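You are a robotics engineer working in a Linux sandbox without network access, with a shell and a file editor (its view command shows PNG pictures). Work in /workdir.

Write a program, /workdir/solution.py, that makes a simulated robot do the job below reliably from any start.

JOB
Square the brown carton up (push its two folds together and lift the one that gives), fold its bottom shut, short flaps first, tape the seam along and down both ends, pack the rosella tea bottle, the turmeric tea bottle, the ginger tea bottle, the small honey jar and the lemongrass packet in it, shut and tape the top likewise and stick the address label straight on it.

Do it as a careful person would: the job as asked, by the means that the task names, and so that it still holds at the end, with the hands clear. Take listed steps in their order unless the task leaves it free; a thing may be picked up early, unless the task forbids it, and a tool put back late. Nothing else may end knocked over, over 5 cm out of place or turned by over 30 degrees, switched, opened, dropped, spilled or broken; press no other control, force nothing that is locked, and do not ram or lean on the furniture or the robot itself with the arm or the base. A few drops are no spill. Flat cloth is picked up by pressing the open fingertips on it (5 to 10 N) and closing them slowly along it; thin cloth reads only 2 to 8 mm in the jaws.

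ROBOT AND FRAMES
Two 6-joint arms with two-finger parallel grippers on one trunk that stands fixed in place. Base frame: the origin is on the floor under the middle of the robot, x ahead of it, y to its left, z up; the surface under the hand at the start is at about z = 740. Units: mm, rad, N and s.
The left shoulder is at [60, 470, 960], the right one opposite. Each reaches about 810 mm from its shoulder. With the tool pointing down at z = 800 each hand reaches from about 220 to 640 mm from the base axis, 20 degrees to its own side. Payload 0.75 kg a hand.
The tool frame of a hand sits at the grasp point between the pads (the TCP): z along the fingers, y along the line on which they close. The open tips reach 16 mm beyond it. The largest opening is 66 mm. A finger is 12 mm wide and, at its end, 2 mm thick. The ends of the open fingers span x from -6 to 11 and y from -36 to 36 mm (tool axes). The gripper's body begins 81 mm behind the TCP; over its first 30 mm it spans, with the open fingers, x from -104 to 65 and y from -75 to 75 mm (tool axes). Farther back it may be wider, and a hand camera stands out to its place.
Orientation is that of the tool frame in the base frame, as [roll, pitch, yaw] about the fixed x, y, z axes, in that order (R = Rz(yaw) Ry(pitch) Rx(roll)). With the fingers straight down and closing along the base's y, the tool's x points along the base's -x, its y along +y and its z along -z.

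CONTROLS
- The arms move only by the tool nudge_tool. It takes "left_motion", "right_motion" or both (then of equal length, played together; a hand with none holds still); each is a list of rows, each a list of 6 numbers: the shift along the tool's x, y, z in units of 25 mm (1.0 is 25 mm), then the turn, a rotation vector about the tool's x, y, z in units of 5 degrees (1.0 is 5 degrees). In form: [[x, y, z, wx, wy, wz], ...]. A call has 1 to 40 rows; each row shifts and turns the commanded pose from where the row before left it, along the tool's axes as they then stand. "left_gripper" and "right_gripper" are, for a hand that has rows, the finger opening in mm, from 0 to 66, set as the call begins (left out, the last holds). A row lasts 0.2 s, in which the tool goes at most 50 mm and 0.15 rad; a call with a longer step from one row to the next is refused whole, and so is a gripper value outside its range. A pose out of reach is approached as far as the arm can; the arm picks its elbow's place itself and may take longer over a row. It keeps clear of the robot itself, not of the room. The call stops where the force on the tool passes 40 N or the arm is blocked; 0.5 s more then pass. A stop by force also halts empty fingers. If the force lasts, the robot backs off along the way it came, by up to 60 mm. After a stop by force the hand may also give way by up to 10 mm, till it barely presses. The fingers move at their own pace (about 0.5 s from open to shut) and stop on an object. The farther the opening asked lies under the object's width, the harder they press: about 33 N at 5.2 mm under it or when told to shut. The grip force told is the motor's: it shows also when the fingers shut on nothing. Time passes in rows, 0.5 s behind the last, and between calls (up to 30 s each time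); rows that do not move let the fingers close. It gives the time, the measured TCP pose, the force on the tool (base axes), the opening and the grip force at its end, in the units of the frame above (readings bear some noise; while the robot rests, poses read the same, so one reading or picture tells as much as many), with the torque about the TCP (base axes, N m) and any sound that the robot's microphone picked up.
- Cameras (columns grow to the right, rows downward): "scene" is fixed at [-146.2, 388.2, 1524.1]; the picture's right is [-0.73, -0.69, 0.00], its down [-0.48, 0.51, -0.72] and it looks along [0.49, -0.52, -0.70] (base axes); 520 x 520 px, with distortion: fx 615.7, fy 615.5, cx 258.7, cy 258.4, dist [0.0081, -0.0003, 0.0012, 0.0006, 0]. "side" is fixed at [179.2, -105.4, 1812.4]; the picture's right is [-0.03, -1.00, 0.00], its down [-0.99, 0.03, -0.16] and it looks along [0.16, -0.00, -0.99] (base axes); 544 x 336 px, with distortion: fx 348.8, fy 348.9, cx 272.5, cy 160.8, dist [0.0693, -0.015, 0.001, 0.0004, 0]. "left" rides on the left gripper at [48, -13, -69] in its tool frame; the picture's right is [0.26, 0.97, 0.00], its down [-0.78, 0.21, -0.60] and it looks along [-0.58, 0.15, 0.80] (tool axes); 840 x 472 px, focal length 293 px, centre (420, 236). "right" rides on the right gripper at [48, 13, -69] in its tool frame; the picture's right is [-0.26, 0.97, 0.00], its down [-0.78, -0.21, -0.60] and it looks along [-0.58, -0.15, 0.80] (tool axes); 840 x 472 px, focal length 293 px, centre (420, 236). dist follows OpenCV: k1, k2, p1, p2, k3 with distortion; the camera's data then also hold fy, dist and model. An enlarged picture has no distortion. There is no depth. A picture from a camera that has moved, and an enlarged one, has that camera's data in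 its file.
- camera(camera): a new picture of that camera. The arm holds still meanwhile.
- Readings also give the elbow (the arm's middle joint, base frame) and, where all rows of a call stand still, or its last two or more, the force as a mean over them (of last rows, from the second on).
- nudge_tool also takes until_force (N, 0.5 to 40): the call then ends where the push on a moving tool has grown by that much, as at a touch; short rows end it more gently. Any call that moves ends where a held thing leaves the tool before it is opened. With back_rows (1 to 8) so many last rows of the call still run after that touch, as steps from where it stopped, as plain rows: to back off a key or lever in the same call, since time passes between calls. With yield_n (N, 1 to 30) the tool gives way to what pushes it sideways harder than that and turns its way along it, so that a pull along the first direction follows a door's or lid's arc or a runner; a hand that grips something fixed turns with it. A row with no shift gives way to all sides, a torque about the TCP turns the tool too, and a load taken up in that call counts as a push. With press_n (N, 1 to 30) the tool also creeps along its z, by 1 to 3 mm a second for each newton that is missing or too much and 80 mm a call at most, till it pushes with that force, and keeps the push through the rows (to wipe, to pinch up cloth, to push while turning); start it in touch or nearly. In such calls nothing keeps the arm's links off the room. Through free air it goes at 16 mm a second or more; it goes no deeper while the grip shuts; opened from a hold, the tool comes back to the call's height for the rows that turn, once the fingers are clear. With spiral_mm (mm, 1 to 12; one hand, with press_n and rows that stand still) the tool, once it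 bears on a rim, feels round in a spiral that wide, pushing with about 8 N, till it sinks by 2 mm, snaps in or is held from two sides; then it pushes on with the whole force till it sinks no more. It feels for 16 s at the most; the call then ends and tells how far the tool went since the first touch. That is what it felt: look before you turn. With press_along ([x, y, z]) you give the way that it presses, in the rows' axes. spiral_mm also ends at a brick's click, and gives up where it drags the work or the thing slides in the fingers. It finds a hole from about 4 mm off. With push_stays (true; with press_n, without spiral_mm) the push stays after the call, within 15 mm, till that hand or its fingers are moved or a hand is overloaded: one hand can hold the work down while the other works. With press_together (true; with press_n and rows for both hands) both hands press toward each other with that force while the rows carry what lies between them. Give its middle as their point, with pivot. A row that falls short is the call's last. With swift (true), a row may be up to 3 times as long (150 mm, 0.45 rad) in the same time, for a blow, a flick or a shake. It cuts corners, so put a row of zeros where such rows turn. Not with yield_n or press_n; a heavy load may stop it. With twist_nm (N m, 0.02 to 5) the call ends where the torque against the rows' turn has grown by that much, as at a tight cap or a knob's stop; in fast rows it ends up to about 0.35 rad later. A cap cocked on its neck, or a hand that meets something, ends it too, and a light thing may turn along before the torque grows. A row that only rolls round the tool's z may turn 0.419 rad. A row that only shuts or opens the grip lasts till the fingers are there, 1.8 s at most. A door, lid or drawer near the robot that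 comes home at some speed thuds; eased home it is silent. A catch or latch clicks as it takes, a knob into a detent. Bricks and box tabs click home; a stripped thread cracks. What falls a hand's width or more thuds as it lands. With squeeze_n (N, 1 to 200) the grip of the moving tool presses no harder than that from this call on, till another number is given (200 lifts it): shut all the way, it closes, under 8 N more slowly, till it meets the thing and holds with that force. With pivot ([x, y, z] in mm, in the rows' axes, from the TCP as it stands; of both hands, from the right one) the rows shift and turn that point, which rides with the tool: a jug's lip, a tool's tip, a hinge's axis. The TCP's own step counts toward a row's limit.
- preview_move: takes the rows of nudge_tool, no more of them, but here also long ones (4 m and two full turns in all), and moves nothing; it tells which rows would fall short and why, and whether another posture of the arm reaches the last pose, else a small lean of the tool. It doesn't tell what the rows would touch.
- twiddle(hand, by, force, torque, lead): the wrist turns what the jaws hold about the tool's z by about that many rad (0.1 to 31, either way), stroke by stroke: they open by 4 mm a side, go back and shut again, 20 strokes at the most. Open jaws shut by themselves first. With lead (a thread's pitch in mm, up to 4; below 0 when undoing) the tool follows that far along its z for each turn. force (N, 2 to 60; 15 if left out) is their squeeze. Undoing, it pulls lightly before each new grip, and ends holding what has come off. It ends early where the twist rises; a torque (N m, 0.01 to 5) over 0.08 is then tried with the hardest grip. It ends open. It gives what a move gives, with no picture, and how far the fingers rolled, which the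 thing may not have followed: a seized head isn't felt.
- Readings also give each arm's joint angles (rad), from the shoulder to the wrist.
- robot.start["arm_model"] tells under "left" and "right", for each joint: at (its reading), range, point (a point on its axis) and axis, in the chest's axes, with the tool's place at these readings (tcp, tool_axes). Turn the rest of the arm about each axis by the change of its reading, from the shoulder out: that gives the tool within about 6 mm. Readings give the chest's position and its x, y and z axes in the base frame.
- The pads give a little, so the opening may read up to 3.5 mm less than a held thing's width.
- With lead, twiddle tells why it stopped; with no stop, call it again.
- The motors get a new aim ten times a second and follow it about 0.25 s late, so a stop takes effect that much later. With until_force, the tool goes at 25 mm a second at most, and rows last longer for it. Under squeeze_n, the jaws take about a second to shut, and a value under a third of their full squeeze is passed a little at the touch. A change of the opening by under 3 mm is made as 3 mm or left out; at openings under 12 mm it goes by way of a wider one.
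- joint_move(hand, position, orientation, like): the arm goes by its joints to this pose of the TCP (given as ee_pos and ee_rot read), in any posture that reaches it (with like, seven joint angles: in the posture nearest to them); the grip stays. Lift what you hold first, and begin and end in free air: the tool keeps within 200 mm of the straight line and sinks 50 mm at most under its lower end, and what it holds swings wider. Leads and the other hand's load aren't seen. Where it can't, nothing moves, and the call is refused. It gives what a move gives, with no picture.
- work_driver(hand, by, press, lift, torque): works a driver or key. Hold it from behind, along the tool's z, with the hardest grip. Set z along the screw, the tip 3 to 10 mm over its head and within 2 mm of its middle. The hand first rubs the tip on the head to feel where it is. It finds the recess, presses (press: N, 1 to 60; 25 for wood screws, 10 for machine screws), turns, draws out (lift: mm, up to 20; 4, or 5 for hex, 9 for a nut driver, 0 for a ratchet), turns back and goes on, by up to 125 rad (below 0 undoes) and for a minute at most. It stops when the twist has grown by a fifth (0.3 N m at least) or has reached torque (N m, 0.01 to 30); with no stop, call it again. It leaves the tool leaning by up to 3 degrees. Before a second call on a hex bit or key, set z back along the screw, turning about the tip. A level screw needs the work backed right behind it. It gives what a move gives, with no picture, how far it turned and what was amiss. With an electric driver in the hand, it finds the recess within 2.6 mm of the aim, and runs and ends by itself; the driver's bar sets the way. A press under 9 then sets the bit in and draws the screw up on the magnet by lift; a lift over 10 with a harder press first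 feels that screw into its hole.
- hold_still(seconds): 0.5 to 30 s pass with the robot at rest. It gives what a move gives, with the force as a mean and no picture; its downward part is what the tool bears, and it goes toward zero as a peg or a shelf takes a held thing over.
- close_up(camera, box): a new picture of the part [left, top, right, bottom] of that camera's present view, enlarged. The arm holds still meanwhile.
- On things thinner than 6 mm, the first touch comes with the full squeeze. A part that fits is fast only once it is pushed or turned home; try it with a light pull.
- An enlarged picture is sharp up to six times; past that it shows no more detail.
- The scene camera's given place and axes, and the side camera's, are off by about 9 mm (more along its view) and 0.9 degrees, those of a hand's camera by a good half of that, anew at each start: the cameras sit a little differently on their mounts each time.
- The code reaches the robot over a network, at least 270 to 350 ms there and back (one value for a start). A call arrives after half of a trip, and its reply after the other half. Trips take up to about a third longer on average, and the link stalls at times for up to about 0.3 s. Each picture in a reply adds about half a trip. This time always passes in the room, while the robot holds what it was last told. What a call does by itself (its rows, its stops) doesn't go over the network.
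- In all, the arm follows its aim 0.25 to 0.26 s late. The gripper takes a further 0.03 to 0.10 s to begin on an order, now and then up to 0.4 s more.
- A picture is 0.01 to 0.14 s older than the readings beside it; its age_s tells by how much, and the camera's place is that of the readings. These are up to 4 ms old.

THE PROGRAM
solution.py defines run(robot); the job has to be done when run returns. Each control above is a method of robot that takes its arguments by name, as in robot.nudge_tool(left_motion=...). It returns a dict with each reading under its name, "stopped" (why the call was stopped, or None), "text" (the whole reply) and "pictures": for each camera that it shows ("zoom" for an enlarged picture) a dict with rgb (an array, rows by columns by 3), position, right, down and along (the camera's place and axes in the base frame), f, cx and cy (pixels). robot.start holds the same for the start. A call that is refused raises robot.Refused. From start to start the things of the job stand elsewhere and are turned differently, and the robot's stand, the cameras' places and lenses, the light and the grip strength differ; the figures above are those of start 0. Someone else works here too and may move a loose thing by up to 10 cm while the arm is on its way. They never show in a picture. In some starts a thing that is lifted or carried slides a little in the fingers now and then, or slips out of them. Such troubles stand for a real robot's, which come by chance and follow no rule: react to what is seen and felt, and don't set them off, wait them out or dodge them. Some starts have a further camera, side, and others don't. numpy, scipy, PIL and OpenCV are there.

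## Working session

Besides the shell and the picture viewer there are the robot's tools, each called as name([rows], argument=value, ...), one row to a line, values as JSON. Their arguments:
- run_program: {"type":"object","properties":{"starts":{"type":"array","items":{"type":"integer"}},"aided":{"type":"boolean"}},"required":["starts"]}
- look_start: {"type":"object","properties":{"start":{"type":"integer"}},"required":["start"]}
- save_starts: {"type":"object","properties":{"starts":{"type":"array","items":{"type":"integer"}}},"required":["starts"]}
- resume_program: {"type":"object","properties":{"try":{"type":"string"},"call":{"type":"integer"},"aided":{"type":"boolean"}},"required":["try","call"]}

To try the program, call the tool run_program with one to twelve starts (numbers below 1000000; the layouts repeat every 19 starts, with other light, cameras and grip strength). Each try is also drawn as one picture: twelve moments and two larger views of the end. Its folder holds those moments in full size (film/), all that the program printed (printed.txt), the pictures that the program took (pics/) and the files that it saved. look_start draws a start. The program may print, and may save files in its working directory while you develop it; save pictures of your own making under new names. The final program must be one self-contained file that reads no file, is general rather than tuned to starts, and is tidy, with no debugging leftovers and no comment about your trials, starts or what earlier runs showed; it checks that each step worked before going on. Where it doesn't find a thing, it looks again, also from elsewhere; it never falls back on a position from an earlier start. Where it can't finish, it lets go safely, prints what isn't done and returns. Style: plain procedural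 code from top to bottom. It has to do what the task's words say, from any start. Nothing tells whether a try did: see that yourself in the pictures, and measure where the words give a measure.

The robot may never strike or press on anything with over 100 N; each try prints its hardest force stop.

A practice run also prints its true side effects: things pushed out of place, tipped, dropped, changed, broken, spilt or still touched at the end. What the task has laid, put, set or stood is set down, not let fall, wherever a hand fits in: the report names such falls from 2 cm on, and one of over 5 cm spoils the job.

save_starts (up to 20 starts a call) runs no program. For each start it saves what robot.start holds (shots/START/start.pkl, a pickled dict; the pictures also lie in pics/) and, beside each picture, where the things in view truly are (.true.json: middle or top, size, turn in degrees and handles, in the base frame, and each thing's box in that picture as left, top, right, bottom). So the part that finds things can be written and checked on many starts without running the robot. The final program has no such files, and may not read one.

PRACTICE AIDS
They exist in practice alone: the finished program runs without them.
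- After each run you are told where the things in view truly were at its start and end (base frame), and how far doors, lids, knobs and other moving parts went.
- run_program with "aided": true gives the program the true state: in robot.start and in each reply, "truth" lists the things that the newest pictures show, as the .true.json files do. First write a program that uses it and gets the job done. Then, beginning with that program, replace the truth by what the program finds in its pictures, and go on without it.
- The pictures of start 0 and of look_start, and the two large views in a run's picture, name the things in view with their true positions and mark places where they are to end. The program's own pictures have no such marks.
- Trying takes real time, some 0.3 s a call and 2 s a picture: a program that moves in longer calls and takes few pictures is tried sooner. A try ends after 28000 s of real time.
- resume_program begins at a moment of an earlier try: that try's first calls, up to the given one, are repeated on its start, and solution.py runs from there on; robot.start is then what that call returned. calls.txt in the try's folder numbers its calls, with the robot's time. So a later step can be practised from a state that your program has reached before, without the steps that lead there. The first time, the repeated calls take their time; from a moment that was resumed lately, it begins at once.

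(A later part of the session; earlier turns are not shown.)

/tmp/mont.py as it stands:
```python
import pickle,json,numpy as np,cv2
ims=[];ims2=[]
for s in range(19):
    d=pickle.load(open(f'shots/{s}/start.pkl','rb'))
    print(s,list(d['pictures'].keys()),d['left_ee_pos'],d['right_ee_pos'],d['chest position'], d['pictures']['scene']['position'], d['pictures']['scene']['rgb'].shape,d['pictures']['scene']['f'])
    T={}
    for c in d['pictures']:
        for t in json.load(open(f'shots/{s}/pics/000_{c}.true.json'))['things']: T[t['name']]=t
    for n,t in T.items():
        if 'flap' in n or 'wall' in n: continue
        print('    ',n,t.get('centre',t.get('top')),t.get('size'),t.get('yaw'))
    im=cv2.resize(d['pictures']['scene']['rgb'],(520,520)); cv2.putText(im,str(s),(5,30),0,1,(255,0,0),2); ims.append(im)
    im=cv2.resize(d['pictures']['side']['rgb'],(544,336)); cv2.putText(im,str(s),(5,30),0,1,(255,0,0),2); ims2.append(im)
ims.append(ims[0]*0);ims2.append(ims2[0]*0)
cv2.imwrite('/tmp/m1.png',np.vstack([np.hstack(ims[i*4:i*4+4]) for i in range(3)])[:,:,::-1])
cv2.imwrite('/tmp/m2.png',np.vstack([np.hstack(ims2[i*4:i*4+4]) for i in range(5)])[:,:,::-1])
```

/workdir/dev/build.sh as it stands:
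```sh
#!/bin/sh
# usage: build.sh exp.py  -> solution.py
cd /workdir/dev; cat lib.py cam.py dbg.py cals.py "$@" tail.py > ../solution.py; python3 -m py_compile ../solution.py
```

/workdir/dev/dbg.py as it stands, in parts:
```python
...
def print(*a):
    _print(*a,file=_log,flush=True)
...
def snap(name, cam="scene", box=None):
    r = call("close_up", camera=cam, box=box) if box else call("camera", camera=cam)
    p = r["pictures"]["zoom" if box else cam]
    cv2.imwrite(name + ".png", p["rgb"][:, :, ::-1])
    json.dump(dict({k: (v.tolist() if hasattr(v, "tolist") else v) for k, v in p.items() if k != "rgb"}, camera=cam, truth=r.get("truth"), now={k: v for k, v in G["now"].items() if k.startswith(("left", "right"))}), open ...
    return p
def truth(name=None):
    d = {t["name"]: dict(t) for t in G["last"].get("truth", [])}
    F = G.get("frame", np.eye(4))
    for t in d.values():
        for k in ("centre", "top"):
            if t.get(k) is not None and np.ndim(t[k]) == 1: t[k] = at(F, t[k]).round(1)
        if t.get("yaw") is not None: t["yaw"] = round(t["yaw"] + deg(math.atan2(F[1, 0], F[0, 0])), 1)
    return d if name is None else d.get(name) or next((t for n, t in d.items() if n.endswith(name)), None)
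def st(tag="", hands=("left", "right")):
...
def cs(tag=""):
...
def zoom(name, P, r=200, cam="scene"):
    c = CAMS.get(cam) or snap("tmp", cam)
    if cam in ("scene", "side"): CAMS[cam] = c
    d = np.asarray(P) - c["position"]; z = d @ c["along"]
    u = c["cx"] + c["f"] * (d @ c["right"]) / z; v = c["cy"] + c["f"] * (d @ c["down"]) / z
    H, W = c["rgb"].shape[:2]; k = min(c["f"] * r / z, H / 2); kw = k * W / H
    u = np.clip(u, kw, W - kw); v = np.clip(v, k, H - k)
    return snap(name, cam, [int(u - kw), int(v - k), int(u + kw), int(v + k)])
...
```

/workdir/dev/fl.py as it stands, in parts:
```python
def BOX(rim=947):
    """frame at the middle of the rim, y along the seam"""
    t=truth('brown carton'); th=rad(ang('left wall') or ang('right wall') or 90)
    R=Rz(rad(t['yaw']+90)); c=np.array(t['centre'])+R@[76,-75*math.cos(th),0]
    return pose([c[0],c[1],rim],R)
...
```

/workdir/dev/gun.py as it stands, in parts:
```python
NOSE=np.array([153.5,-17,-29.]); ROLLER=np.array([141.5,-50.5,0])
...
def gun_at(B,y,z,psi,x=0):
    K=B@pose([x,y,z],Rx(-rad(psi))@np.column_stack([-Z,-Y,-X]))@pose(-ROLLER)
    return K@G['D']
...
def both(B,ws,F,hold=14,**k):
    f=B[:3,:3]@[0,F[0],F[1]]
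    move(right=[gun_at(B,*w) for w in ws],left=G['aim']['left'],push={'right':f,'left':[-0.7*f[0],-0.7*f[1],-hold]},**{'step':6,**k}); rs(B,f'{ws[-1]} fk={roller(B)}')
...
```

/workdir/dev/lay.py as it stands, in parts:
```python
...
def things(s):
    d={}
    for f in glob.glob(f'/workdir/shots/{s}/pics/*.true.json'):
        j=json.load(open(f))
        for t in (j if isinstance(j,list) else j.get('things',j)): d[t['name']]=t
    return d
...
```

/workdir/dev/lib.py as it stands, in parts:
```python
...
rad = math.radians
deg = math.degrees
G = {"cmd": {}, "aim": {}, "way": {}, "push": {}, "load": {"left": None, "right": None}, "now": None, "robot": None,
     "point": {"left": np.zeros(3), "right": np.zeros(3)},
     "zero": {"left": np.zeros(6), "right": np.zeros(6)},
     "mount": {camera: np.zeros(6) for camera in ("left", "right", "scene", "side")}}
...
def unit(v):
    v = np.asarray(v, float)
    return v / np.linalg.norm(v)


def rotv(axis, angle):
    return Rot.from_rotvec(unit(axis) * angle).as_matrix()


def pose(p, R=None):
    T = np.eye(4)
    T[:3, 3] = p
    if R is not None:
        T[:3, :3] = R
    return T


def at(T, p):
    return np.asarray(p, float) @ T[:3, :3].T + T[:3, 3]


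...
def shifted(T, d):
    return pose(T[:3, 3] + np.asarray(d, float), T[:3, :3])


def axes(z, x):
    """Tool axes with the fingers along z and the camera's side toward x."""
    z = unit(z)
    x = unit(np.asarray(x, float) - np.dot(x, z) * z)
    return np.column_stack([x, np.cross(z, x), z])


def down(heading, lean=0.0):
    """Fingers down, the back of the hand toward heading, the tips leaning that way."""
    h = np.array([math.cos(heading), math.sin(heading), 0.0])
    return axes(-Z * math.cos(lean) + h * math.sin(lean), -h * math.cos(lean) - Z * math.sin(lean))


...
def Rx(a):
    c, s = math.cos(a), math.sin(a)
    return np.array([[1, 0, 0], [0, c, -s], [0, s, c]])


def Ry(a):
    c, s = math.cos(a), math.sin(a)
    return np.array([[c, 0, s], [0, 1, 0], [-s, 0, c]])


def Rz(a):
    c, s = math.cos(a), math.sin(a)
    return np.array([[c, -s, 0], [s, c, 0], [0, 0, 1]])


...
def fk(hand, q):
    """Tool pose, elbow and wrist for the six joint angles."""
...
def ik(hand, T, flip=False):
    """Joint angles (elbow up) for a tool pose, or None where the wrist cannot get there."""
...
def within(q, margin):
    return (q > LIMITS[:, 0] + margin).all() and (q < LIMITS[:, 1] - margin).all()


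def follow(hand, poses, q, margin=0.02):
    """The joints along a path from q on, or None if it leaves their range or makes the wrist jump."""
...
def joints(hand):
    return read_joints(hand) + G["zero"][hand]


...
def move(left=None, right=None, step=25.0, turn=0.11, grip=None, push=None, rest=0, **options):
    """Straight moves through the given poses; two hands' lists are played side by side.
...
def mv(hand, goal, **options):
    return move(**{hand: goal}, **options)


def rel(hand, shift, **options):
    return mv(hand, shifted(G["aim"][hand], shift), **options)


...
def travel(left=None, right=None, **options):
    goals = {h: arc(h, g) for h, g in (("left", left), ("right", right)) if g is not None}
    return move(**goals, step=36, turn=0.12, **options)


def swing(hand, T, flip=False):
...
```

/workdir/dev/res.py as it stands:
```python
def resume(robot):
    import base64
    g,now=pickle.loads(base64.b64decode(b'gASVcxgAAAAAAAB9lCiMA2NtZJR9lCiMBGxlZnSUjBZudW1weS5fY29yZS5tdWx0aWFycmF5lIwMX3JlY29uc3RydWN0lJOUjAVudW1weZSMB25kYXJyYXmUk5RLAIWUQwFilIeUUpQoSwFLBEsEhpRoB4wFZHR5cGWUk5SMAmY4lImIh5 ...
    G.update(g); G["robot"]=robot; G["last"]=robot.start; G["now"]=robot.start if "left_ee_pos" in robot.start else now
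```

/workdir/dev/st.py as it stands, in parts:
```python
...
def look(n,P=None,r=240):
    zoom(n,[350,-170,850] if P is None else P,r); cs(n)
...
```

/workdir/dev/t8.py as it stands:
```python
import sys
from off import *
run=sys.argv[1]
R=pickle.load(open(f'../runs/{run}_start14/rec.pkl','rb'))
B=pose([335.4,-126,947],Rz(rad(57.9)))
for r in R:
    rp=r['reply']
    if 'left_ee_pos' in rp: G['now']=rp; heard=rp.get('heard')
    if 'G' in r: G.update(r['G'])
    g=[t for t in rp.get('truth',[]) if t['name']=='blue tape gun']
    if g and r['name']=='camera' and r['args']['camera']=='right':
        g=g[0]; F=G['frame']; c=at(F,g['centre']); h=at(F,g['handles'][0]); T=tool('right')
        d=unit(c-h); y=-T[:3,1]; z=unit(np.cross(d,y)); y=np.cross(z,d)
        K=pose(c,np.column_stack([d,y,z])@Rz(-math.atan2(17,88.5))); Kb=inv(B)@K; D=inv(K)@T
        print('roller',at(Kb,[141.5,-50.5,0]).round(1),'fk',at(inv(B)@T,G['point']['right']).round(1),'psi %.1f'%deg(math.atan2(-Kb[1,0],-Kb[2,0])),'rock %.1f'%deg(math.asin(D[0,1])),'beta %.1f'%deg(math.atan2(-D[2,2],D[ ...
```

```bash
cd /workdir/dev
cat >> gun.py <<'E'
def put_gun(K,beta=50,gx=-64):
    yaw=math.atan2(K[1,0],K[0,0]); R=down(yaw+math.pi); p=at(K,[gx,-17,-4]); nose=at(K,NOSE); ax=K[:3,1]
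    def T(a,up=0): return pose(nose+rotv(ax,rad(a))@(p-nose)+[0,0,up],rotv(ax,rad(max(0,a-90+beta)))@R)
    a,b=joints('right'),ik('right',T(50,40))
    mv('right',[fk('right',a+(b-a)*k/30)[0] for k in range(1,31)]); st('over',['right'])
    mv('right',[T(40,20),T(40,0)],step=8); G['load']['right']=(2,np.zeros(3)); st('nose',['right'])
    mv('right',[T(a) for a in (30,20,10,3)],step=10); G['load']['right']=None; mv('right',T(0),step=3); st('flat',['right'])
    rel('right',[0,0,0],grip=60,rest=3); rel('right',[0,0,110]); snap('tmp','right'); print(truth('tape gun'))
    G['point']['right']=np.zeros(3)
def peek(name,hand,P,eye,heading=None):
    """hand camera at eye looking at P"""
    best=None; C=np.array([48,-13 if hand=='left' else 13,-69.]); A=unit([-0.58,0.15 if hand=='left' else -0.15,0.8]); A=unit(A+[-0.15,0,-0.1])
    d=unit(np.asarray(P,float)-eye)
    for a in range(0,360,15):
        R=rotv(d,rad(a))@Rot.align_vectors([d],[A])[0].as_matrix(); T=pose(np.asarray(eye)-R@C,R); q=ik(hand,T)
        if q is not None and within(q,0.1):
            c=np.abs(q-joints(hand)).sum()+3*abs(q[3])
            if best is None or c<best[0]: best=c,T
    travel(**{hand:best[1]}); return snap(name,hand)
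E
cat > e29.py <<'E'
def run(robot):
    resume(robot); B=pose([335.4,-126,947],Rz(rad(57.9))); N=6
    both(B,[(130,-6,54)],(0,0),step=3)
    both(B,[(128,-10,54)],(-1.5,0),step=3)
    both(B,[(128,-8,56)],(-N,0),rest=2)
    both(B,[(128,-50,56)],(-N,0),step=5)
    both(B,[(128,-50,44)],(-N,0),turn=0.03)
    both(B,[(128,-50,36)],(-5,0),turn=0.03)
    both(B,[(150,-50,36)],(0,0))
    mv('right',[gun_at(B,150,60,25),gun_at(B,-60,80,0,-220)],step=25)
    rel('left',[0,0,0],rest=2); rel('left',[0,30,60],step=10)
    travel(left=pose([330,480,950],down(rad(0))))
    put_gun(G['frame']@pose([372,-471,769],Rz(rad(10))))
    zoom('i3',at(B,[0,60,-30]),130)
    peek('i4','right',at(B,[0,-113,-30]),at(B,[-30,-250,90]))
E
./build.sh common.py sq.py st.py fl.py gun.py res.py e29.py && ./dry.py 51 14 159
```

```text
dry: calls 19 time 387 | last: {'name': 'blue tape gun', 'centre': array([ 156.7,  -26.6, 1073. ]), 'size': [307.0, 125.0, 58.0], 'yaw': -34.1, 'tilt': 90, 'foot_top_z': [923.0, 1223.0], 'handles': [[88.0, 23.0, 1123.0]]}
```

resume_program(try="051_start14", call=159, aided=true)

```text
start 14: the program ran to its end; ended at 391 s after 30 calls; force stops 0; side effects: none; picture: runs/053_start14/film.png
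truly, at the start (base frame, mm): brown carton middle [363.0, -75.0, 742.0], turned -90.0 degrees; rosella tea bottle middle [421.0, 278.0, 795.0], turned 113.0 degrees; brown carton inside top [303.0, -75.0, 818.0], turned -90.0 degrees; turmeric tea bottle middle [247.0, 180.0, 795.0], turned -92.0 degrees; ginger tea bottle middle [251.0, 255.0, 795.0], turned -106.0 degrees; small honey jar middle [316.0, 140.0, 772.0], turned 88.0 degrees; lemongrass packet middle [334.0, 259.0, 770.0], turned 87.0 degrees; address label middle [478.0, 175.0, 815.0], turned -90.0 degrees; brown carton left wall middle [363.0, -40.0, 748.0], turned to 2.0 degrees (shut 90.0, open 0.0); brown carton left bottom flap middle [263.0, -40.0, 748.0], turned to 0.0 degrees (shut 90.0, open 0.0); brown carton front bottom flap middle [259.0, -75.0, 742.0], turned to 0.0 degrees (shut 90.0, open 0.0); brown carton left top flap middle [463.0, -40.0, 748.0], turned to 0.0 degrees (shut 90.0, open 0.0); brown carton front top flap middle [467.0, -75.0, 742.0], turned to 0.0 degrees (shut 90.0, open 0.0); brown carton back wall middle [363.0, -225.0, 751.0], turned to 178.0 degrees (shut 90.0, open 0.0); brown carton back bottom flap middle [259.0, -225.0, 751.0], turned to 0.0 degrees (shut 90.0, open 0.0); brown carton back top flap middle [467.0, -225.0, 751.0], turned to 0.0 degrees (shut 90.0, open 0.0)
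truly, at the end (base frame, mm): brown carton middle [288.0, -186.0, 881.0], turned -33.0 degrees; rosella tea bottle middle [421.0, 278.0, 795.0], turned 113.0 degrees; brown carton inside top [329.0, -122.0, 941.0], turned -33.0 degrees; turmeric tea bottle middle [247.0, 180.0, 795.0], turned -92.0 degrees; ginger tea bottle middle [251.0, 255.0, 795.0], turned -106.0 degrees; small honey jar middle [316.0, 140.0, 772.0], turned 88.0 degrees; lemongrass packet middle [334.0, 259.0, 770.0], turned 87.0 degrees; address label middle [478.0, 175.0, 815.0], turned -90.0 degrees; brown carton right bottom flap middle [395.0, -162.0, 942.0], turned to 92.3 degrees (shut 90.0, open 0.0); brown carton right wall middle [426.0, -184.0, 881.0], turned to 87.5 degrees (shut 90.0, open 0.0); brown carton back bottom flap middle [356.0, -93.0, 947.0], turned to 90.4 degrees (shut 90.0, open 0.0); brown carton front bottom flap middle [309.0, -154.0, 947.0], turned to 90.3 degrees (shut 90.0, open 0.0); brown carton right top flap middle [426.0, -184.0, 782.0], turned to 0.0 degrees (shut 90.0, open 0.0); brown carton back wall middle [376.0, -61.0, 881.0], turned to 92.5 degrees (shut 90.0, open 0.0); brown carton left bottom flap middle [269.0, -85.0, 942.0], turned to 91.1 degrees (shut 90.0, open 0.0); brown carton back top flap middle [376.0, -61.0, 778.0], turned to 0.0 degrees (shut 90.0, open 0.0)
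truly, parts that move: brown carton left wall turns from 90 (shut) to 0 (open) degrees: 2 at the start, 2 to 87.5 on the way, 87.5 at the end; brown carton left bottom flap turns from 90 (shut) to 0 (open) degrees: 0 at the start, 0 to 91.1 on the way, 91.1 at the end; brown carton front bottom flap turns from 90 (shut) to 0 (open) degrees: 0 at the start, 0 to 90.3 on the way, 90.3 at the end; brown carton left top flap turns from 90 (shut) to 0 (open) degrees: 0 at the start, 0 to 0 on the way, -0 at the end; brown carton front top flap turns from 90 (shut) to 0 (open) degrees: 0 at the start, 0 to 1.5 on the way, 1.5 at the end; brown carton back wall turns from 90 (shut) to 0 (open) degrees: 178 at the start, 92.5 to 178 on the way, 92.5 at the end; brown carton back bottom flap turns from 90 (shut) to 0 (open) degrees: 0 at the start, 0 to 90.4 on the way, 90.4 at the end; brown carton back top flap turns from 90 (shut) to 0 (open) degrees: 0 at the start, 0 to 0 on the way, 0 at the end
```

```bash
cd /workdir/dev; ./log | cut -c1-220; python3 t8.py 053; ./mont.py -c 2 -w 700 i3 i4
```

```text
## /workdir/runs/053_start14
(130, -6, 54) fk=[-4.1 128.6 -6.1] F=[-4. -5. -3.] g=22 roller=[-11.5 127.3 -6.1] psi=54 side=-0.6 e=[-4.1 -1.4 -0.1] <heard: rip>
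(128, -10, 54) fk=[-0.5 127.3 -5.6] F=[6. 12. -0.] g=22 roller=[-9. 125.7 -5.8] psi=54 side=-0.3 e=[-0.5 -0.7 4.4]
(128, -8, 56) fk=[-1. 124.8 -3.3] F=[-3. 1. -4.] g=22 roller=[-9.8 123.4 -4.5] psi=56 side=-0.7 e=[-1. -3.2 4.7]
(128, -50, 56) fk=[9.3 129.8 -12.2] F=[3. 15. 12.] g=22 roller=[-13.3 128.4 -10.5] psi=62 side=-0.2 e=[9.3 1.8 37.8]
(128, -50, 44) fk=[11.8 131.4 -8.7] F=[4. 17. 14.] g=22 roller=[-10.7 128.8 -6.9] psi=49 side=0.8 e=[11.8 3.4 41.3]
(128, -50, 36) fk=[15.7 130.5 -5.4] F=[5. 16. 19.] g=22 roller=[-11.4 128.8 -4.7] psi=40 side=0.1 e=[15.7 2.5 44.6]
(150, -50, 36) fk=[11.8 143.9 -18.2] F=[1. 3. 10.] g=23 roller=[-13.7 140.2 -10.9] psi=41 side=-1.6 e=[11.8 -6.1 31.8]
over t=373 |r [419 -482 966] e=[2.1 -0.5 3.] F=[-4 0 -5] g=22
nose t=376 |r [390 -488 904] e=[2.7 -0.2 5.2] F=[0 1 4] g=22
flat t=381 |r [322 -499 766] e=[0.1 0.7 1.3] F=[0 0 11] g=22
{'name': 'blue tape gun', 'centre': array([381.3, -472.3, 769.]), 'size': [307.0, 125.0, 58.0], 'yaw': 10.8, 'tilt': 0, 'foot_top_z': [740.0, 798.0], 'handles': [[283.0, -505.0, 769.0]]}
roller [-11.5 128.5  -6.9] fk [ -4.1 128.6  -6.1] psi 53.4 rock 0.6 beta 49.3 side -0.6 yaw 0.3 [-66.4 -18.3 -12.1] 21.7 rip
roller [ -9.  126.9  -6.6] fk [ -0.5 127.3  -5.6] psi 53.6 rock 0.5 beta 49.5 side -0.3 yaw -0.1 [-66.7 -18.3 -12.5] 21.7 None
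roller [ -9.8 127.6  -7.6] fk [ -1.  124.8  -3.3] psi 54.3 rock 2.0 beta 49.6 side -0.7 yaw 0.6 [-66.8 -19.  -12.5] 21.8 None
roller [-13.3 127.5  -9.7] fk [  9.3 129.8 -12.2] psi 62.7 rock -0.4 beta 53.6 side -0.2 yaw -1.4 [-66.  -17.2 -11.9] 21.8 None
roller [-10.6 127.4  -6.1] fk [ 11.8 131.4  -8.7] psi 49.6 rock -0.6 beta 53.7 side 0.9 yaw -2.9 [-65.9 -17.9 -11.5] 21.8 None
roller [-11.4 129.6  -5. ] fk [ 15.7 130.5  -5.4] psi 39.8 rock 0.3 beta 55.2 side 0.1 yaw -2.2 [-65.3 -17.7 -10.5] 21.7 None
roller [-13.  128.3  -5.6] fk [ 11.8 143.9 -18.2] psi 45.9 rock -5.0 beta 54.8 side -1.3 yaw -1.4 [-64.3 -17.5 -11.1] 22.9 None
roller [-210.8 -361.4 -178.4] fk [-324.4 -185.1  -72.5] psi 89.9 rock 0.4 beta 90.1 side 42.4 yaw -0.3 [-65.4 -14.8 105.5] 59.7 None
['/workdir/runs/053_start14'] 2
```

View /tmp/a.png

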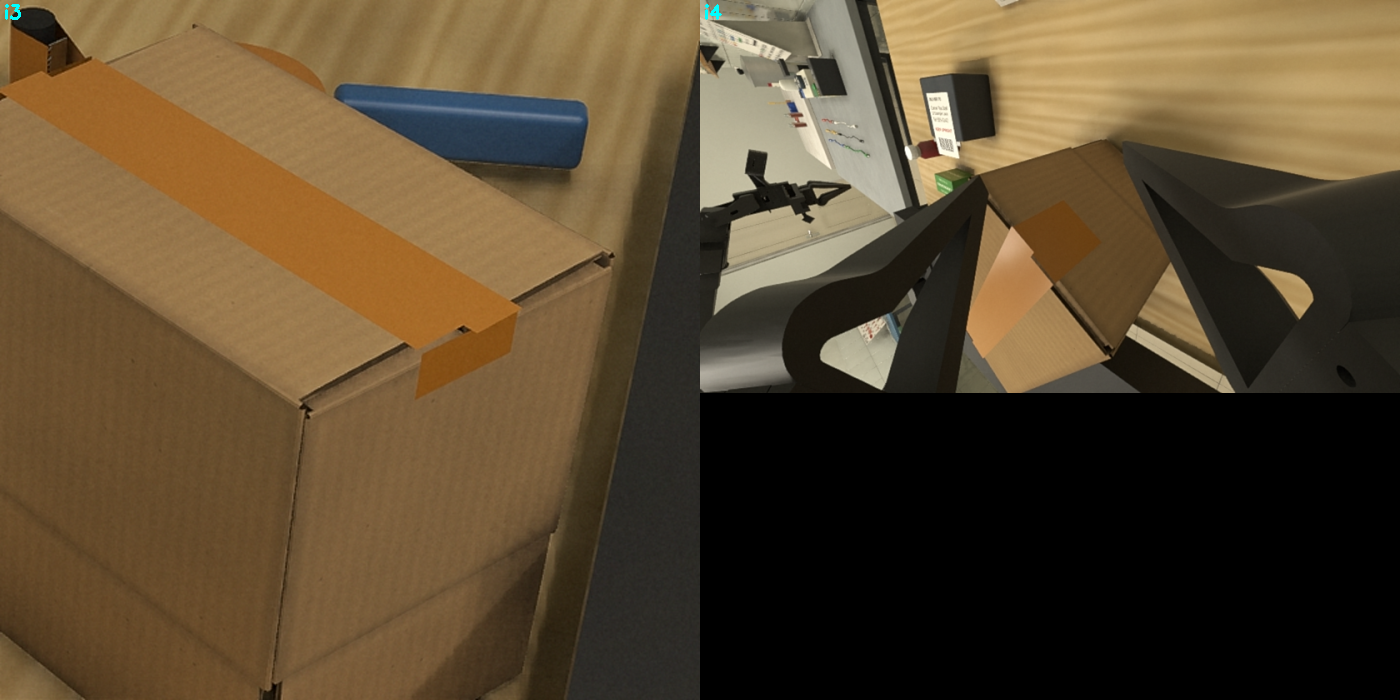

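```bash
cd /workdir/dev; cat > e29.py <<'E'
def run(robot):
    resume(robot); B=pose([335.4,-126,947],Rz(rad(57.9))); N=6
    both(B,[(137,-6,54),(137,-17,54)],(0,0),step=4)
    both(B,[(128,-17,54)],(0,0),step=3)
    both(B,[(128,-15,56)],(-N,0),rest=2)
    both(B,[(128,-50,56)],(-N,0),step=5)
    both(B,[(128,-50,44)],(-N,0),turn=0.03)
    both(B,[(128,-50,36)],(-5,0),turn=0.03)
    both(B,[(150,-50,36)],(0,0))
    mv('right',[gun_at(B,150,60,25),gun_at(B,-60,80,0,-220)],step=25); st()
    rel('left',[0,0,0],rest=2); rel('left',[0,30,60],step=10)
    travel(left=pose([330,480,950],down(rad(0))))
    put_gun(G['frame']@pose([372,-471,769],Rz(rad(10))))
    zoom('i3',at(B,[0,60,-30]),130); cs()
E
./build.sh common.py sq.py st.py fl.py gun.py res.py e29.py && ./dry.py 51 14 159
```

```text
dry: calls 18 time 384 | last:  C=[ 292 -188  881] -32.1/90 bb=90.4 bt=-0.9 fb=90.3 lb=91.1 lw=87.4 rb=92.3 rw=87.4
```

resume_program(try="051_start14", call=159, aided=true)

```text
start 14: the program ran to its end; ended at 387 s after 28 calls; force stops 0; side effects: none; picture: runs/054_start14/film.png
truly, at the start (base frame, mm): brown carton middle [363.0, -75.0, 742.0], turned -90.0 degrees; rosella tea bottle middle [421.0, 278.0, 795.0], turned 113.0 degrees; brown carton inside top [303.0, -75.0, 818.0], turned -90.0 degrees; turmeric tea bottle middle [247.0, 180.0, 795.0], turned -92.0 degrees; ginger tea bottle middle [251.0, 255.0, 795.0], turned -106.0 degrees; small honey jar middle [316.0, 140.0, 772.0], turned 88.0 degrees; lemongrass packet middle [334.0, 259.0, 770.0], turned 87.0 degrees; address label middle [478.0, 175.0, 815.0], turned -90.0 degrees; brown carton left wall middle [363.0, -40.0, 748.0], turned to 2.0 degrees (shut 90.0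, open 0.0); brown carton left bottom flap middle [263.0, -40.0, 748.0], turned to 0.0 degrees (shut 90.0, open 0.0); brown carton front bottom flap middle [259.0, -75.0, 742.0], turned to 0.0 degrees (shut 90.0, open 0.0); brown carton left top flap middle [463.0, -40.0, 748.0], turned to 0.0 degrees (shut 90.0, open 0.0); brown carton front top flap middle [467.0, -75.0, 742.0], turned to 0.0 degrees (shut 90.0, open 0.0); brown carton back wall middle [363.0, -225.0, 751.0], turned to 178.0 degrees (shut 90.0, open 0.0); brown carton back bottom flap middle [259.0, -225.0, 751.0], turned to 0.0 degrees (shut 90.0, open 0.0); brown carton back top flap middle [467.0, -225.0, 751.0], turned to 0.0 degrees (shut 90.0, open 0.0)
truly, at the end (base frame, mm): brown carton middle [288.0, -185.0, 881.0], turned -33.0 degrees; rosella tea bottle middle [421.0, 278.0, 795.0], turned 113.0 degrees; brown carton inside top [329.0, -121.0, 941.0], turned -33.0 degrees; turmeric tea bottle middle [247.0, 180.0, 795.0], turned -92.0 degrees; ginger tea bottle middle [251.0, 255.0, 795.0], turned -106.0 degrees; small honey jar middle [316.0, 140.0, 772.0], turned 88.0 degrees; lemongrass packet middle [334.0, 259.0, 770.0], turned 87.0 degrees; address label middle [478.0, 175.0, 815.0], turned -90.0 degrees; blue tape gun middle [376.0, -473.0, 769.0], turned 9.0 degrees; brown carton front top flap middle [288.0, -185.0, 778.0], turned to 1.4 degrees (shut 90.0, open 0.0); brown carton right wall middle [426.0, -183.0, 881.0], turned to 87.4 degrees (shut 90.0, open 0.0); brown carton front bottom flap middle [308.0, -153.0, 947.0], turned to 90.3 degrees (shut 90.0, open 0.0); brown carton right bottom flap middle [395.0, -161.0, 942.0], turned to 92.3 degrees (shut 90.0,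 open 0.0); label feeder middle [504.0, 175.0, 777.0], turned -90.0 degrees; brown carton back bottom flap middle [356.0, -92.0, 947.0], turned to 90.4 degrees (shut 90.0, open 0.0); brown carton left bottom flap middle [269.0, -84.0, 942.0], turned to 91.1 degrees (shut 90.0, open 0.0)
truly, parts that move: brown carton left wall turns from 90 (shut) to 0 (open) degrees: 2 at the start, 2 to 87.4 on the way, 87.4 at the end; brown carton left bottom flap turns from 90 (shut) to 0 (open) degrees: 0 at the start, 0 to 91.1 on the way, 91.1 at the end; brown carton front bottom flap turns from 90 (shut) to 0 (open) degrees: 0 at the start, 0 to 90.3 on the way, 90.3 at the end; brown carton left top flap turns from 90 (shut) to 0 (open) degrees: 0 at the start, 0 to 0 on the way, -0 at the end; brown carton front top flap turns from 90 (shut) to 0 (open) degrees: 0 at the start, 0 to 1.4 on the way, 1.4 at the end; brown carton back wall turns from 90 (shut) to 0 (open) degrees: 178 at the start, 92.6 to 178 on the way, 92.6 at the end; brown carton back bottom flap turns from 90 (shut) to 0 (open) degrees: 0 at the start, 0 to 90.4 on the way, 90.4 at the end; brown carton back top flap turns from 90 (shut) to 0 (open) degrees: 0 at the start, -0.2 to 0 on the way, -0.2 at the end
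```

```bash
cd /workdir/dev; ./log | cut -c1-220; python3 t8.py 054; ./mont.py -c 2 -w 600 i3
```

```text
## /workdir/runs/054_start14
(137, -17, 54) fk=[-2.4 138.6 -17.5] F=[0. -1. -1.] g=22 roller=[-9.5 136.3 -18.] psi=53 side=-0.2 e=[-2.4 1.6 -0.5]
(128, -17, 54) fk=[-2.7 130. -17.] F=[6. 10. -4.] g=22 roller=[-10.5 128.4 -17.5] psi=54 side=-0.5 e=[-2.7 2. 0.]
(128, -15, 56) fk=[-0.8 124.4 -11.] F=[-4. -1. -4.] g=22 roller=[-9.1 122.7 -13.7] psi=56 side=-0.6 e=[-0.8 -3.6 4.] <heard: rip>
(128, -50, 56) fk=[-2.6 121.6 -44.7] F=[-0. 6. -1.] g=22 roller=[-14.5 121.2 -47.2] psi=57 side=-1.9 e=[-2.6 -6.4 5.3] <heard: rip>
(128, -50, 44) fk=[-0.6 116.5 -44.3] F=[6. 12. -4.] g=22 roller=[-13.3 117.2 -48.2] psi=45 side=-2.3 e=[-0.6 -11.5 5.7]
(128, -50, 36) fk=[0.4 118.7 -44.5] F=[7. 11. -2.] g=22 roller=[-13.1 120.9 -48.] psi=37 side=-1.9 e=[0.4 -9.3 5.5] <heard: snap>
(150, -50, 36) fk=[-1. 150.4 -48.] F=[-5. -5. -6.] g=22 roller=[-16.1 152.5 -51.3] psi=36 side=-2.5 e=[-1. 0.4 2.]
 t=350 |l [374 -81 965] e=[1.4 -0.9 1.4] F=[-1 2 23] g=0 |r [299 -358 1237] e=[-1.3 0.1 2.6] F=[-3 1 -9] g=22
over t=373 |r [420 -483 969] e=[3. -0.8 5.9] F=[-2 0 -2] g=22
nose t=376 |r [390 -489 905] e=[2.6 -1.3 5.9] F=[-1 0 6] g=22
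flat t=382 |r [323 -500 767] e=[1.2 0.4 1.8] F=[2 0 4] g=22
{'name': 'blue tape gun', 'centre': array([385.3, -473.3, 769.]), 'size': [307.0, 125.0, 58.0], 'yaw': 9.8, 'tilt': 0, 'foot_top_z': [740.0, 798.0], 'handles': [[286.0, -505.0, 769.0]]}
 C=[293 -186 881] -32.1/90 bb=90.4 fb=90.3 ft=1.4 lb=91.1 rb=92.3 rw=87.4
roller [ -9.4 136.9 -18.4] fk [ -2.4 138.6 -17.5] psi 53.1 rock 0.3 beta 49.2 side -0.2 yaw 0.1 [-67.5 -18.2 -12.1] 21.7 None
roller [-10.5 130.2 -18.7] fk [ -2.7 130.  -17. ] psi 52.9 rock 0.8 beta 49.3 side -0.5 yaw 0.3 [-66.8 -18.3 -12.5] 21.7 None
roller [ -9.  127.9 -17.4] fk [ -0.8 124.4 -11. ] psi 53.8 rock 2.4 beta 49.4 side -0.6 yaw 0.6 [-67.7 -18.5 -12.6] 21.8 rip
roller [-14.5 129.  -52.7] fk [ -2.6 121.6 -44.7] psi 53.5 rock 3.6 beta 50.7 side -2.0 yaw 1.2 [-66.5 -19.2 -11.9] 22.1 rip
roller [-13.3 128.  -52.9] fk [ -0.6 116.5 -44.3] psi 41.0 rock 4.5 beta 51.0 side -2.3 yaw 1.4 [-67.  -19.  -11.7] 22.3 None
roller [-13.1 132.4 -51.2] fk [  0.4 118.7 -44.5] psi 32.9 rock 4.6 beta 51.3 side -2.0 yaw 0.8 [-66.2 -18.4 -11.3] 22.3 snap
roller [-15.8 164.7 -54.2] fk [ -1.  150.4 -48. ] psi 30.9 rock 4.8 beta 51.8 side -2.5 yaw 1.6 [-66.3 -19.  -11. ] 22.4 None
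roller [-211.4 -366.1 -178. ] fk [-325.1 -186.5  -71.1] psi 90.0 rock 1.2 beta 90.0 side 41.6 yaw 0.0 [-68.3 -16.1 106.9] 59.7 None
['/workdir/runs/054_start14'] 1
```

View /tmp/a.png

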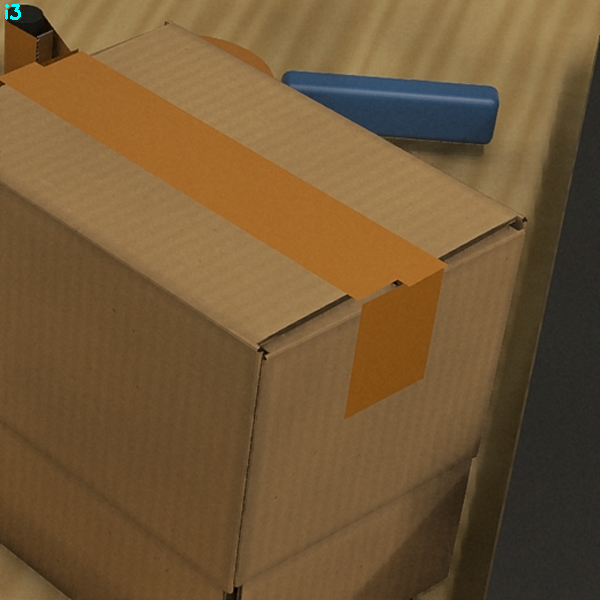

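```bash
cd /workdir/dev
cat lay.py | head -14; python3 - <<'E'
from lay import things
for s in range(19):
    t=things(s); f=lambda n:(lambda a:'(%d,%d|%d)'%(a['centre'][0],a['centre'][1],a['yaw']) if a else '-')(t.get(n))
    print(s,'C',f('brown carton'),'F',f('label feeder'),'L',f('address label'),'G',f('blue tape gun'),'P',f('lemongrass packet'),' '.join(f(n).split('|')[0]+')' for n in('small honey jar','rosella tea bottle','turmeric tea bottle','ginger tea bottle')))
E
```

```text
import json,glob,numpy as np,cv2
from lib import *
from vis0 import *
def things(s):
    d={}
    for f in glob.glob(f'/workdir/shots/{s}/pics/*.true.json'):
        j=json.load(open(f))
        for t in (j if isinstance(j,list) else j.get('things',j)): d[t['name']]=t
    return d
if __name__=='__main__':
  ims=[]
  k=0.33
  for s in range(19):
    d=things(s)
0 C (363,-175|-90) F (504,75|-90) L (478,75|-90) G - P (336,215|102) (338,15) (433,181) (262,-6) (250,204)
1 C - F (604,125|-90) L (578,125|-90) G - P (429,115|114) (532,16) (373,212) (348,60) (414,282)
2 C (413,-225|-90) F - L (528,25|-90) G - P (414,103|-32) (443,-49) (325,134) (366,-50) (323,33)
3 C (349,-175|-75) F - L (572,131|-82) G - P (466,251|174) (407,50) (310,1) (402,162) (344,283)
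4 C (307,-240|-79) F (533,-21|-122) L (511,-7|-122) G - P (361,185|-157) (380,49) (242,-38) (342,-54) (240,22)
5 C (303,-240|-93) F (470,-15|-108) L (446,-7|-108) G - P (370,187|152) (311,-2) (306,74) (214,20) (246,174)
6 C (363,-175|-90) F - L (478,75|-90) G - P (356,114|95) (352,-26) (500,-28) (288,209) (360,232)
7 C (435,-127|-52) F (636,141|-107) L (611,149|-107) G - P (451,286|-63) (450,105) (343,58) (323,186) (353,306)
8 C (390,-200|-82) F (484,21|-98) L (458,25|-98) G - P (525,151|-73) (332,15) (256,172) (232,18) (348,131)
9 C (353,-207|-97) F (508,36|-85) L (482,34|-85) G - P (453,163|-138) (371,-45) (502,-72) (300,29) (291,120)
10 C (462,-215|-56) F (615,83|-88) L (589,82|-88) G - P (443,141|-179) (492,216) (312,-19) (407,-37) (385,72)
11 C - F - L (549,-21|-100) G - P (422,155|-35) (354,57) (283,-103) (421,-24) (297,210)
12 C (363,-114|-78) F - L (562,145|-99) G - P (314,230|60) (363,49) (412,148) (575,13) (276,135)
13 C (526,-246|-121) F (581,91|-66) L (558,80|-66) G - P (330,238|-62) (415,-47) (434,206) (452,20) (348,103)
14 C (363,-75|-90) F - L (478,175|-90) G - P (334,259|87) (316,140) (421,278) (247,180) (251,255)
15 C (330,-158|-72) F - L (446,137|-89) G - P (336,165|77) (223,55) (213,267) (267,160) (346,287)
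16 C (379,-233|-87) F - L (525,-35|-81) G - P (268,146|6) (272,233) (364,205) (313,37) (467,120)
17 C (336,-263|-84) F (534,17|-78) L (509,12|-78) G (468,-600|31) P (389,43|-93) (336,137) (276,-86) (338,-82) (443,211)
18 C (477,-272|-73) F - L (567,-10|-77) G - P (426,113|-149) (399,-2) (288,-73) (270,60) (342,184)
```

```bash
cd /workdir/dev; python3 lay.py >/dev/null; ls -la /tmp/a.png
```

```text
-rw-r--r-- 1 agent agent 2733616 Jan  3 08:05 /tmp/a.png
```

View /tmp/a.png

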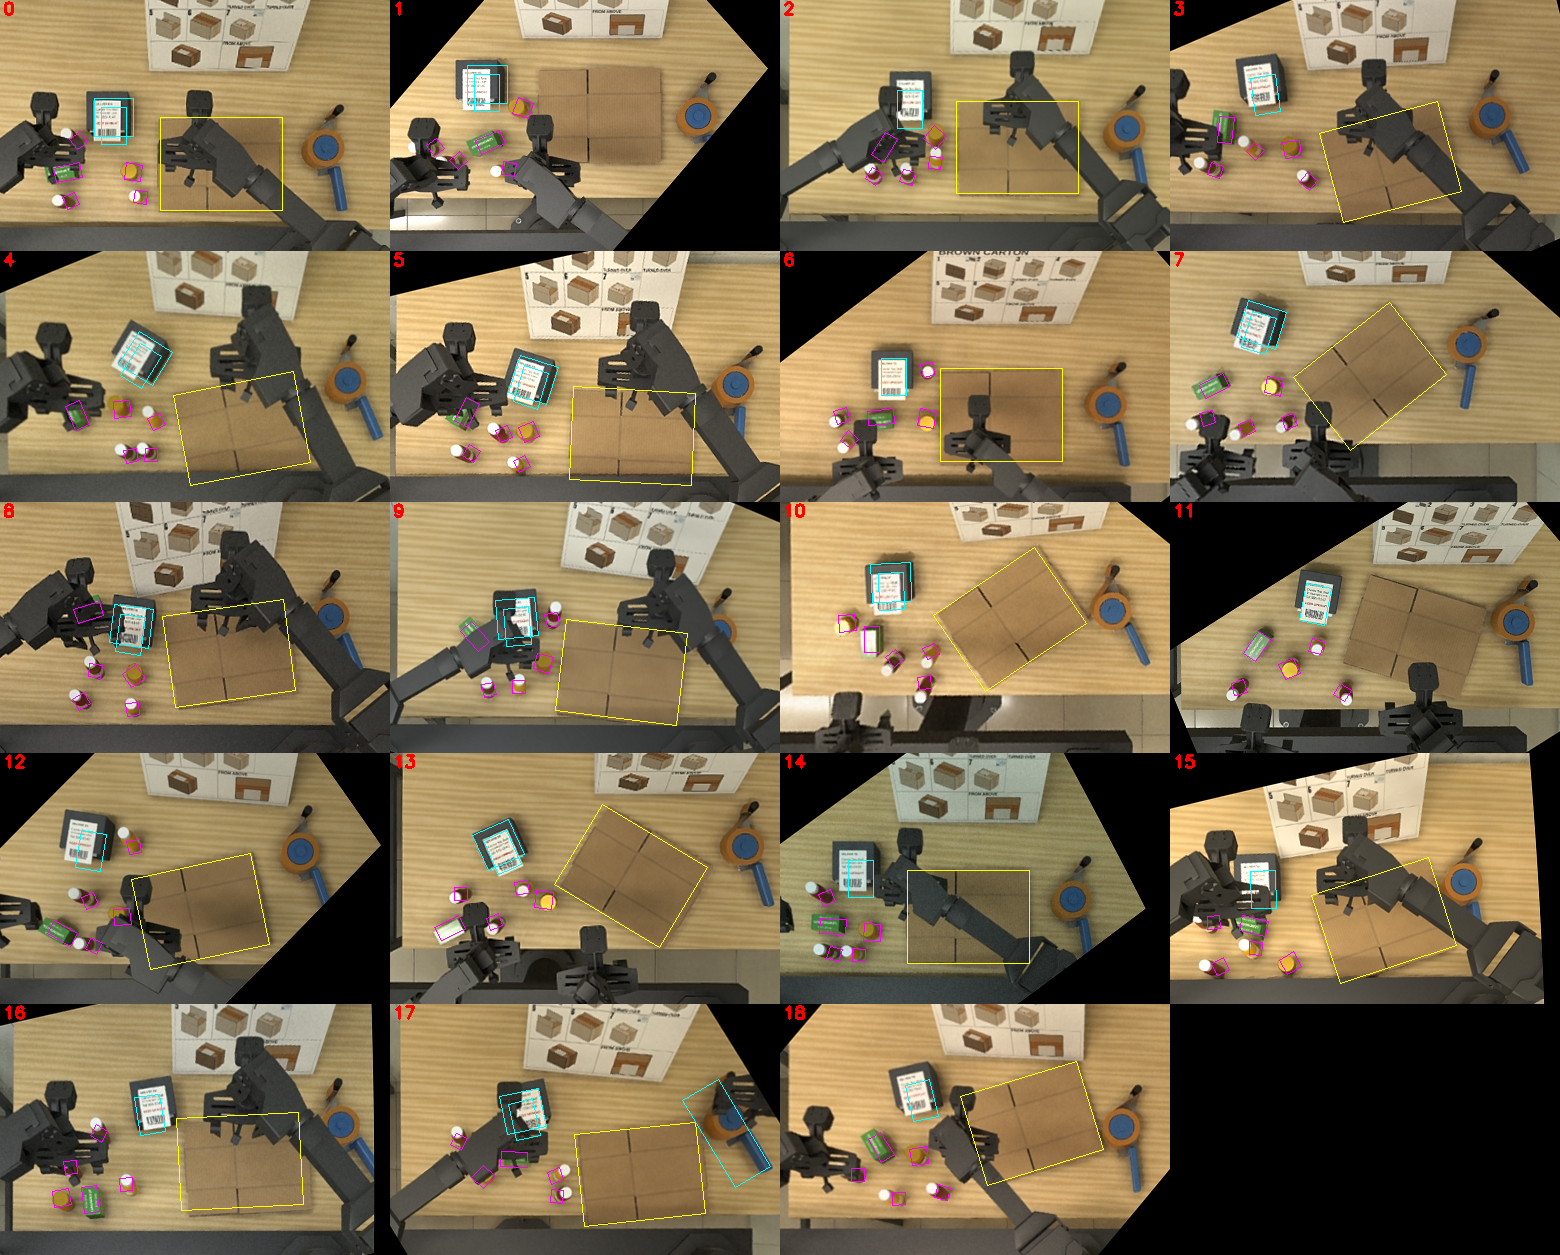

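```bash
cd /workdir/dev
cat > tn.py <<'E'
def roll_hand(C,phi,inc,way,back=0,upper=1):
    """right hand with both open tips on the -x wall; C frame on the axis (x along it)"""
    R=Rx(way*phi)@Ry(inc*math.cos(phi))@axes(X,upper*Z)
    return C@pose(np.array([-78.5-back,0,0])-R@[2,0,15],R)
def pivot_hand(C,back=0):
    R=down(rad(205),rad(52))
    return C@pose(np.array([78.5+back,0,0])-R@[2,0,15],R)
E
cat > t9.py <<'E'
from off import *
exec(open('tn.py').read())
for c in ((335,-126),(350,-160),(385,-165)):
  for upper in (1,-1):
    for way in (1,-1):
      for flip in (0,1):
        P=[pose([*c,z],Rz(rad(60))) for z in [857,890,925]+[925]*18+[890,860,830]]
        ph=[0,0,0]+[rad(10*k) for k in range(1,19)]+[math.pi]*3
        Ts=[roll_hand(C,p,rad(35),way,0,upper) for C,p in zip(P,ph)]
        q=ik('right',Ts[0],flip); qs=follow('right',Ts,q,0.05)
        if qs is not None: print(c,upper,way,flip,qs.min(0),qs.max(0),'step %.2f'%np.abs(np.diff(qs,axis=0)).max(),'min q4 %.2f'%np.abs(qs[:,4]).min(),qs[0,3:],qs[-1,3:])
  print(ik('left',pivot_hand(P[0])),ik('left',pivot_hand(P[5])))
E
python3 t9.py
```

```text
(335, -126) 1 1 1 [ 0.37 -0.26  2.61 -1.3  -1.56 -2.91] [ 1.04  0.33  2.84  0.41 -0.25  0.84] step 0.70 min q4 0.25 [-0.52 -0.6  -2.91] [-0.44 -0.71  0.14]
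[ 0.83  0.69  1.46  1.2   0.67 -1.7 ] [ 0.83  0.57  1.41  1.03  0.74 -1.47]
(350, -160) 1 1 1 [ 0.19 -0.3   2.6  -1.47 -1.57 -2.82] [ 0.82  0.33  2.89  0.13 -0.33  0.97] step 0.69 min q4 0.33 [-0.77 -0.66 -2.82] [-0.67 -0.75  0.19]
(350, -160) -1 -1 1 [ 0.19 -0.3   2.6  -1.47 -1.57 -2.97] [ 0.82  0.33  2.89  0.13 -0.33  0.97] step 0.69 min q4 0.33 [-0.78 -0.64  0.34] [-0.66 -0.77 -2.97]
[ 0.85  0.8   1.25  1.08  0.7  -1.54] [ 0.85  0.7   1.19  0.94  0.78 -1.34]
(385, -165) 1 1 1 [ 0.14 -0.2   2.49 -1.54 -1.5  -2.73] [ 0.65  0.33  2.8  -0.11 -0.39  0.99] step 0.57 min q4 0.39 [-0.94 -0.66 -2.73] [-0.83 -0.72  0.28]
(385, -165) -1 -1 1 [ 0.14 -0.2   2.49 -1.54 -1.5  -2.88] [ 0.65  0.33  2.8  -0.11 -0.39  0.99] step 0.57 min q4 0.39 [-0.95 -0.64  0.44] [-0.82 -0.74 -2.88]
[ 0.81  0.9   1.05  1.    0.78 -1.44] [ 0.81  0.81  0.99  0.88  0.87 -1.27]
```

```bash
cd /workdir/dev; cat > tn.py <<'E'
def roll_hand(C,phi,back=0):
    """right hand with both open tips on the -x wall; C frame on the axis (x along it)"""
    phi=phi+rad(12)
    R=Rx(phi)@Ry(rad(35)*math.cos(phi))@axes(X,Z)
    return C@pose(np.array([-78.5-back,0,0])-R@[2,0,15],R)
def pivot_hand(C,back=0):
    R=down(rad(205),rad(52))
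    return C@pose(np.array([78.5+back,0,0])-R@[2,0,15],R)
def turnover(B,W,d=88,F=7):
    C=shifted(B,[0,0,-d]); f=B[:3,0]*F
    def go(ws,back=0,f=np.zeros(3),**k):
        move(left=[pivot_hand(c,back) for c,p in ws],right=[roll_hand(c,p,back) for c,p in ws],push={'left':-f,'right':f},**k); st(f'{deg(ws[-1][1]):.0f}'); 
    swing('right',shifted(roll_hand(C,0,50),[0,0,90]),True)
    travel(left=shifted(pivot_hand(C,40),[0,0,100]),grip=0)
    go([(C,0)],35,grip={'right':66}); go([(C,0)],1,step=8); go([(C,0)],0,f,rest=4); look('z1',B[:3,3])
    U=pose([*W[:2,3],925],W[:3,:3]); f=W[:3,0]*F
    go([(shifted(C,[0,0,30]),0),(U,0)],0,f,step=12); look('z2',B[:3,3])
    for a in (0,60,120):
        go([(U,rad(a+10*k)) for k in range(1,7)],0,f,turn=0.08); look(f'z3_{a}',B[:3,3])
    E=pose([*W[:2,3],740+d+1],W[:3,:3])
    go([(shifted(E,[0,0,15]),math.pi)],0,f,step=15); go([(E,math.pi)],0,f,step=5); look('z4',B[:3,3])
    go([(E,math.pi)],0,rest=3); go([(E,math.pi)],35,step=8); go([(shifted(E,[0,0,160]),math.pi)],60); look('z5',B[:3,3])
E
cat > e30.py <<'E'
def run(robot):
    resume(robot); snap('tmp','side'); B=BOX(); print(B[:3,3])
    turnover(B,pose([350,-160,0],Rz(rad(60))))
E
./mkres.py 54 14 187; ./build.sh common.py sq.py st.py fl.py gun.py tn.py res.py e30.py && ./dry.py 54 14 187
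```

```text
/workdir/runs/054_start14 calls 187 rec 28 index 27 close_up
dry: calls 14 time 427 | last: z5 C=[ 293 -186  881] -32.1/90 bb=90.4 bt=-0.2 fb=90.3 ft=1.4 lb=91.1 lw=87.4 rb=92.3 rw=87.4
```

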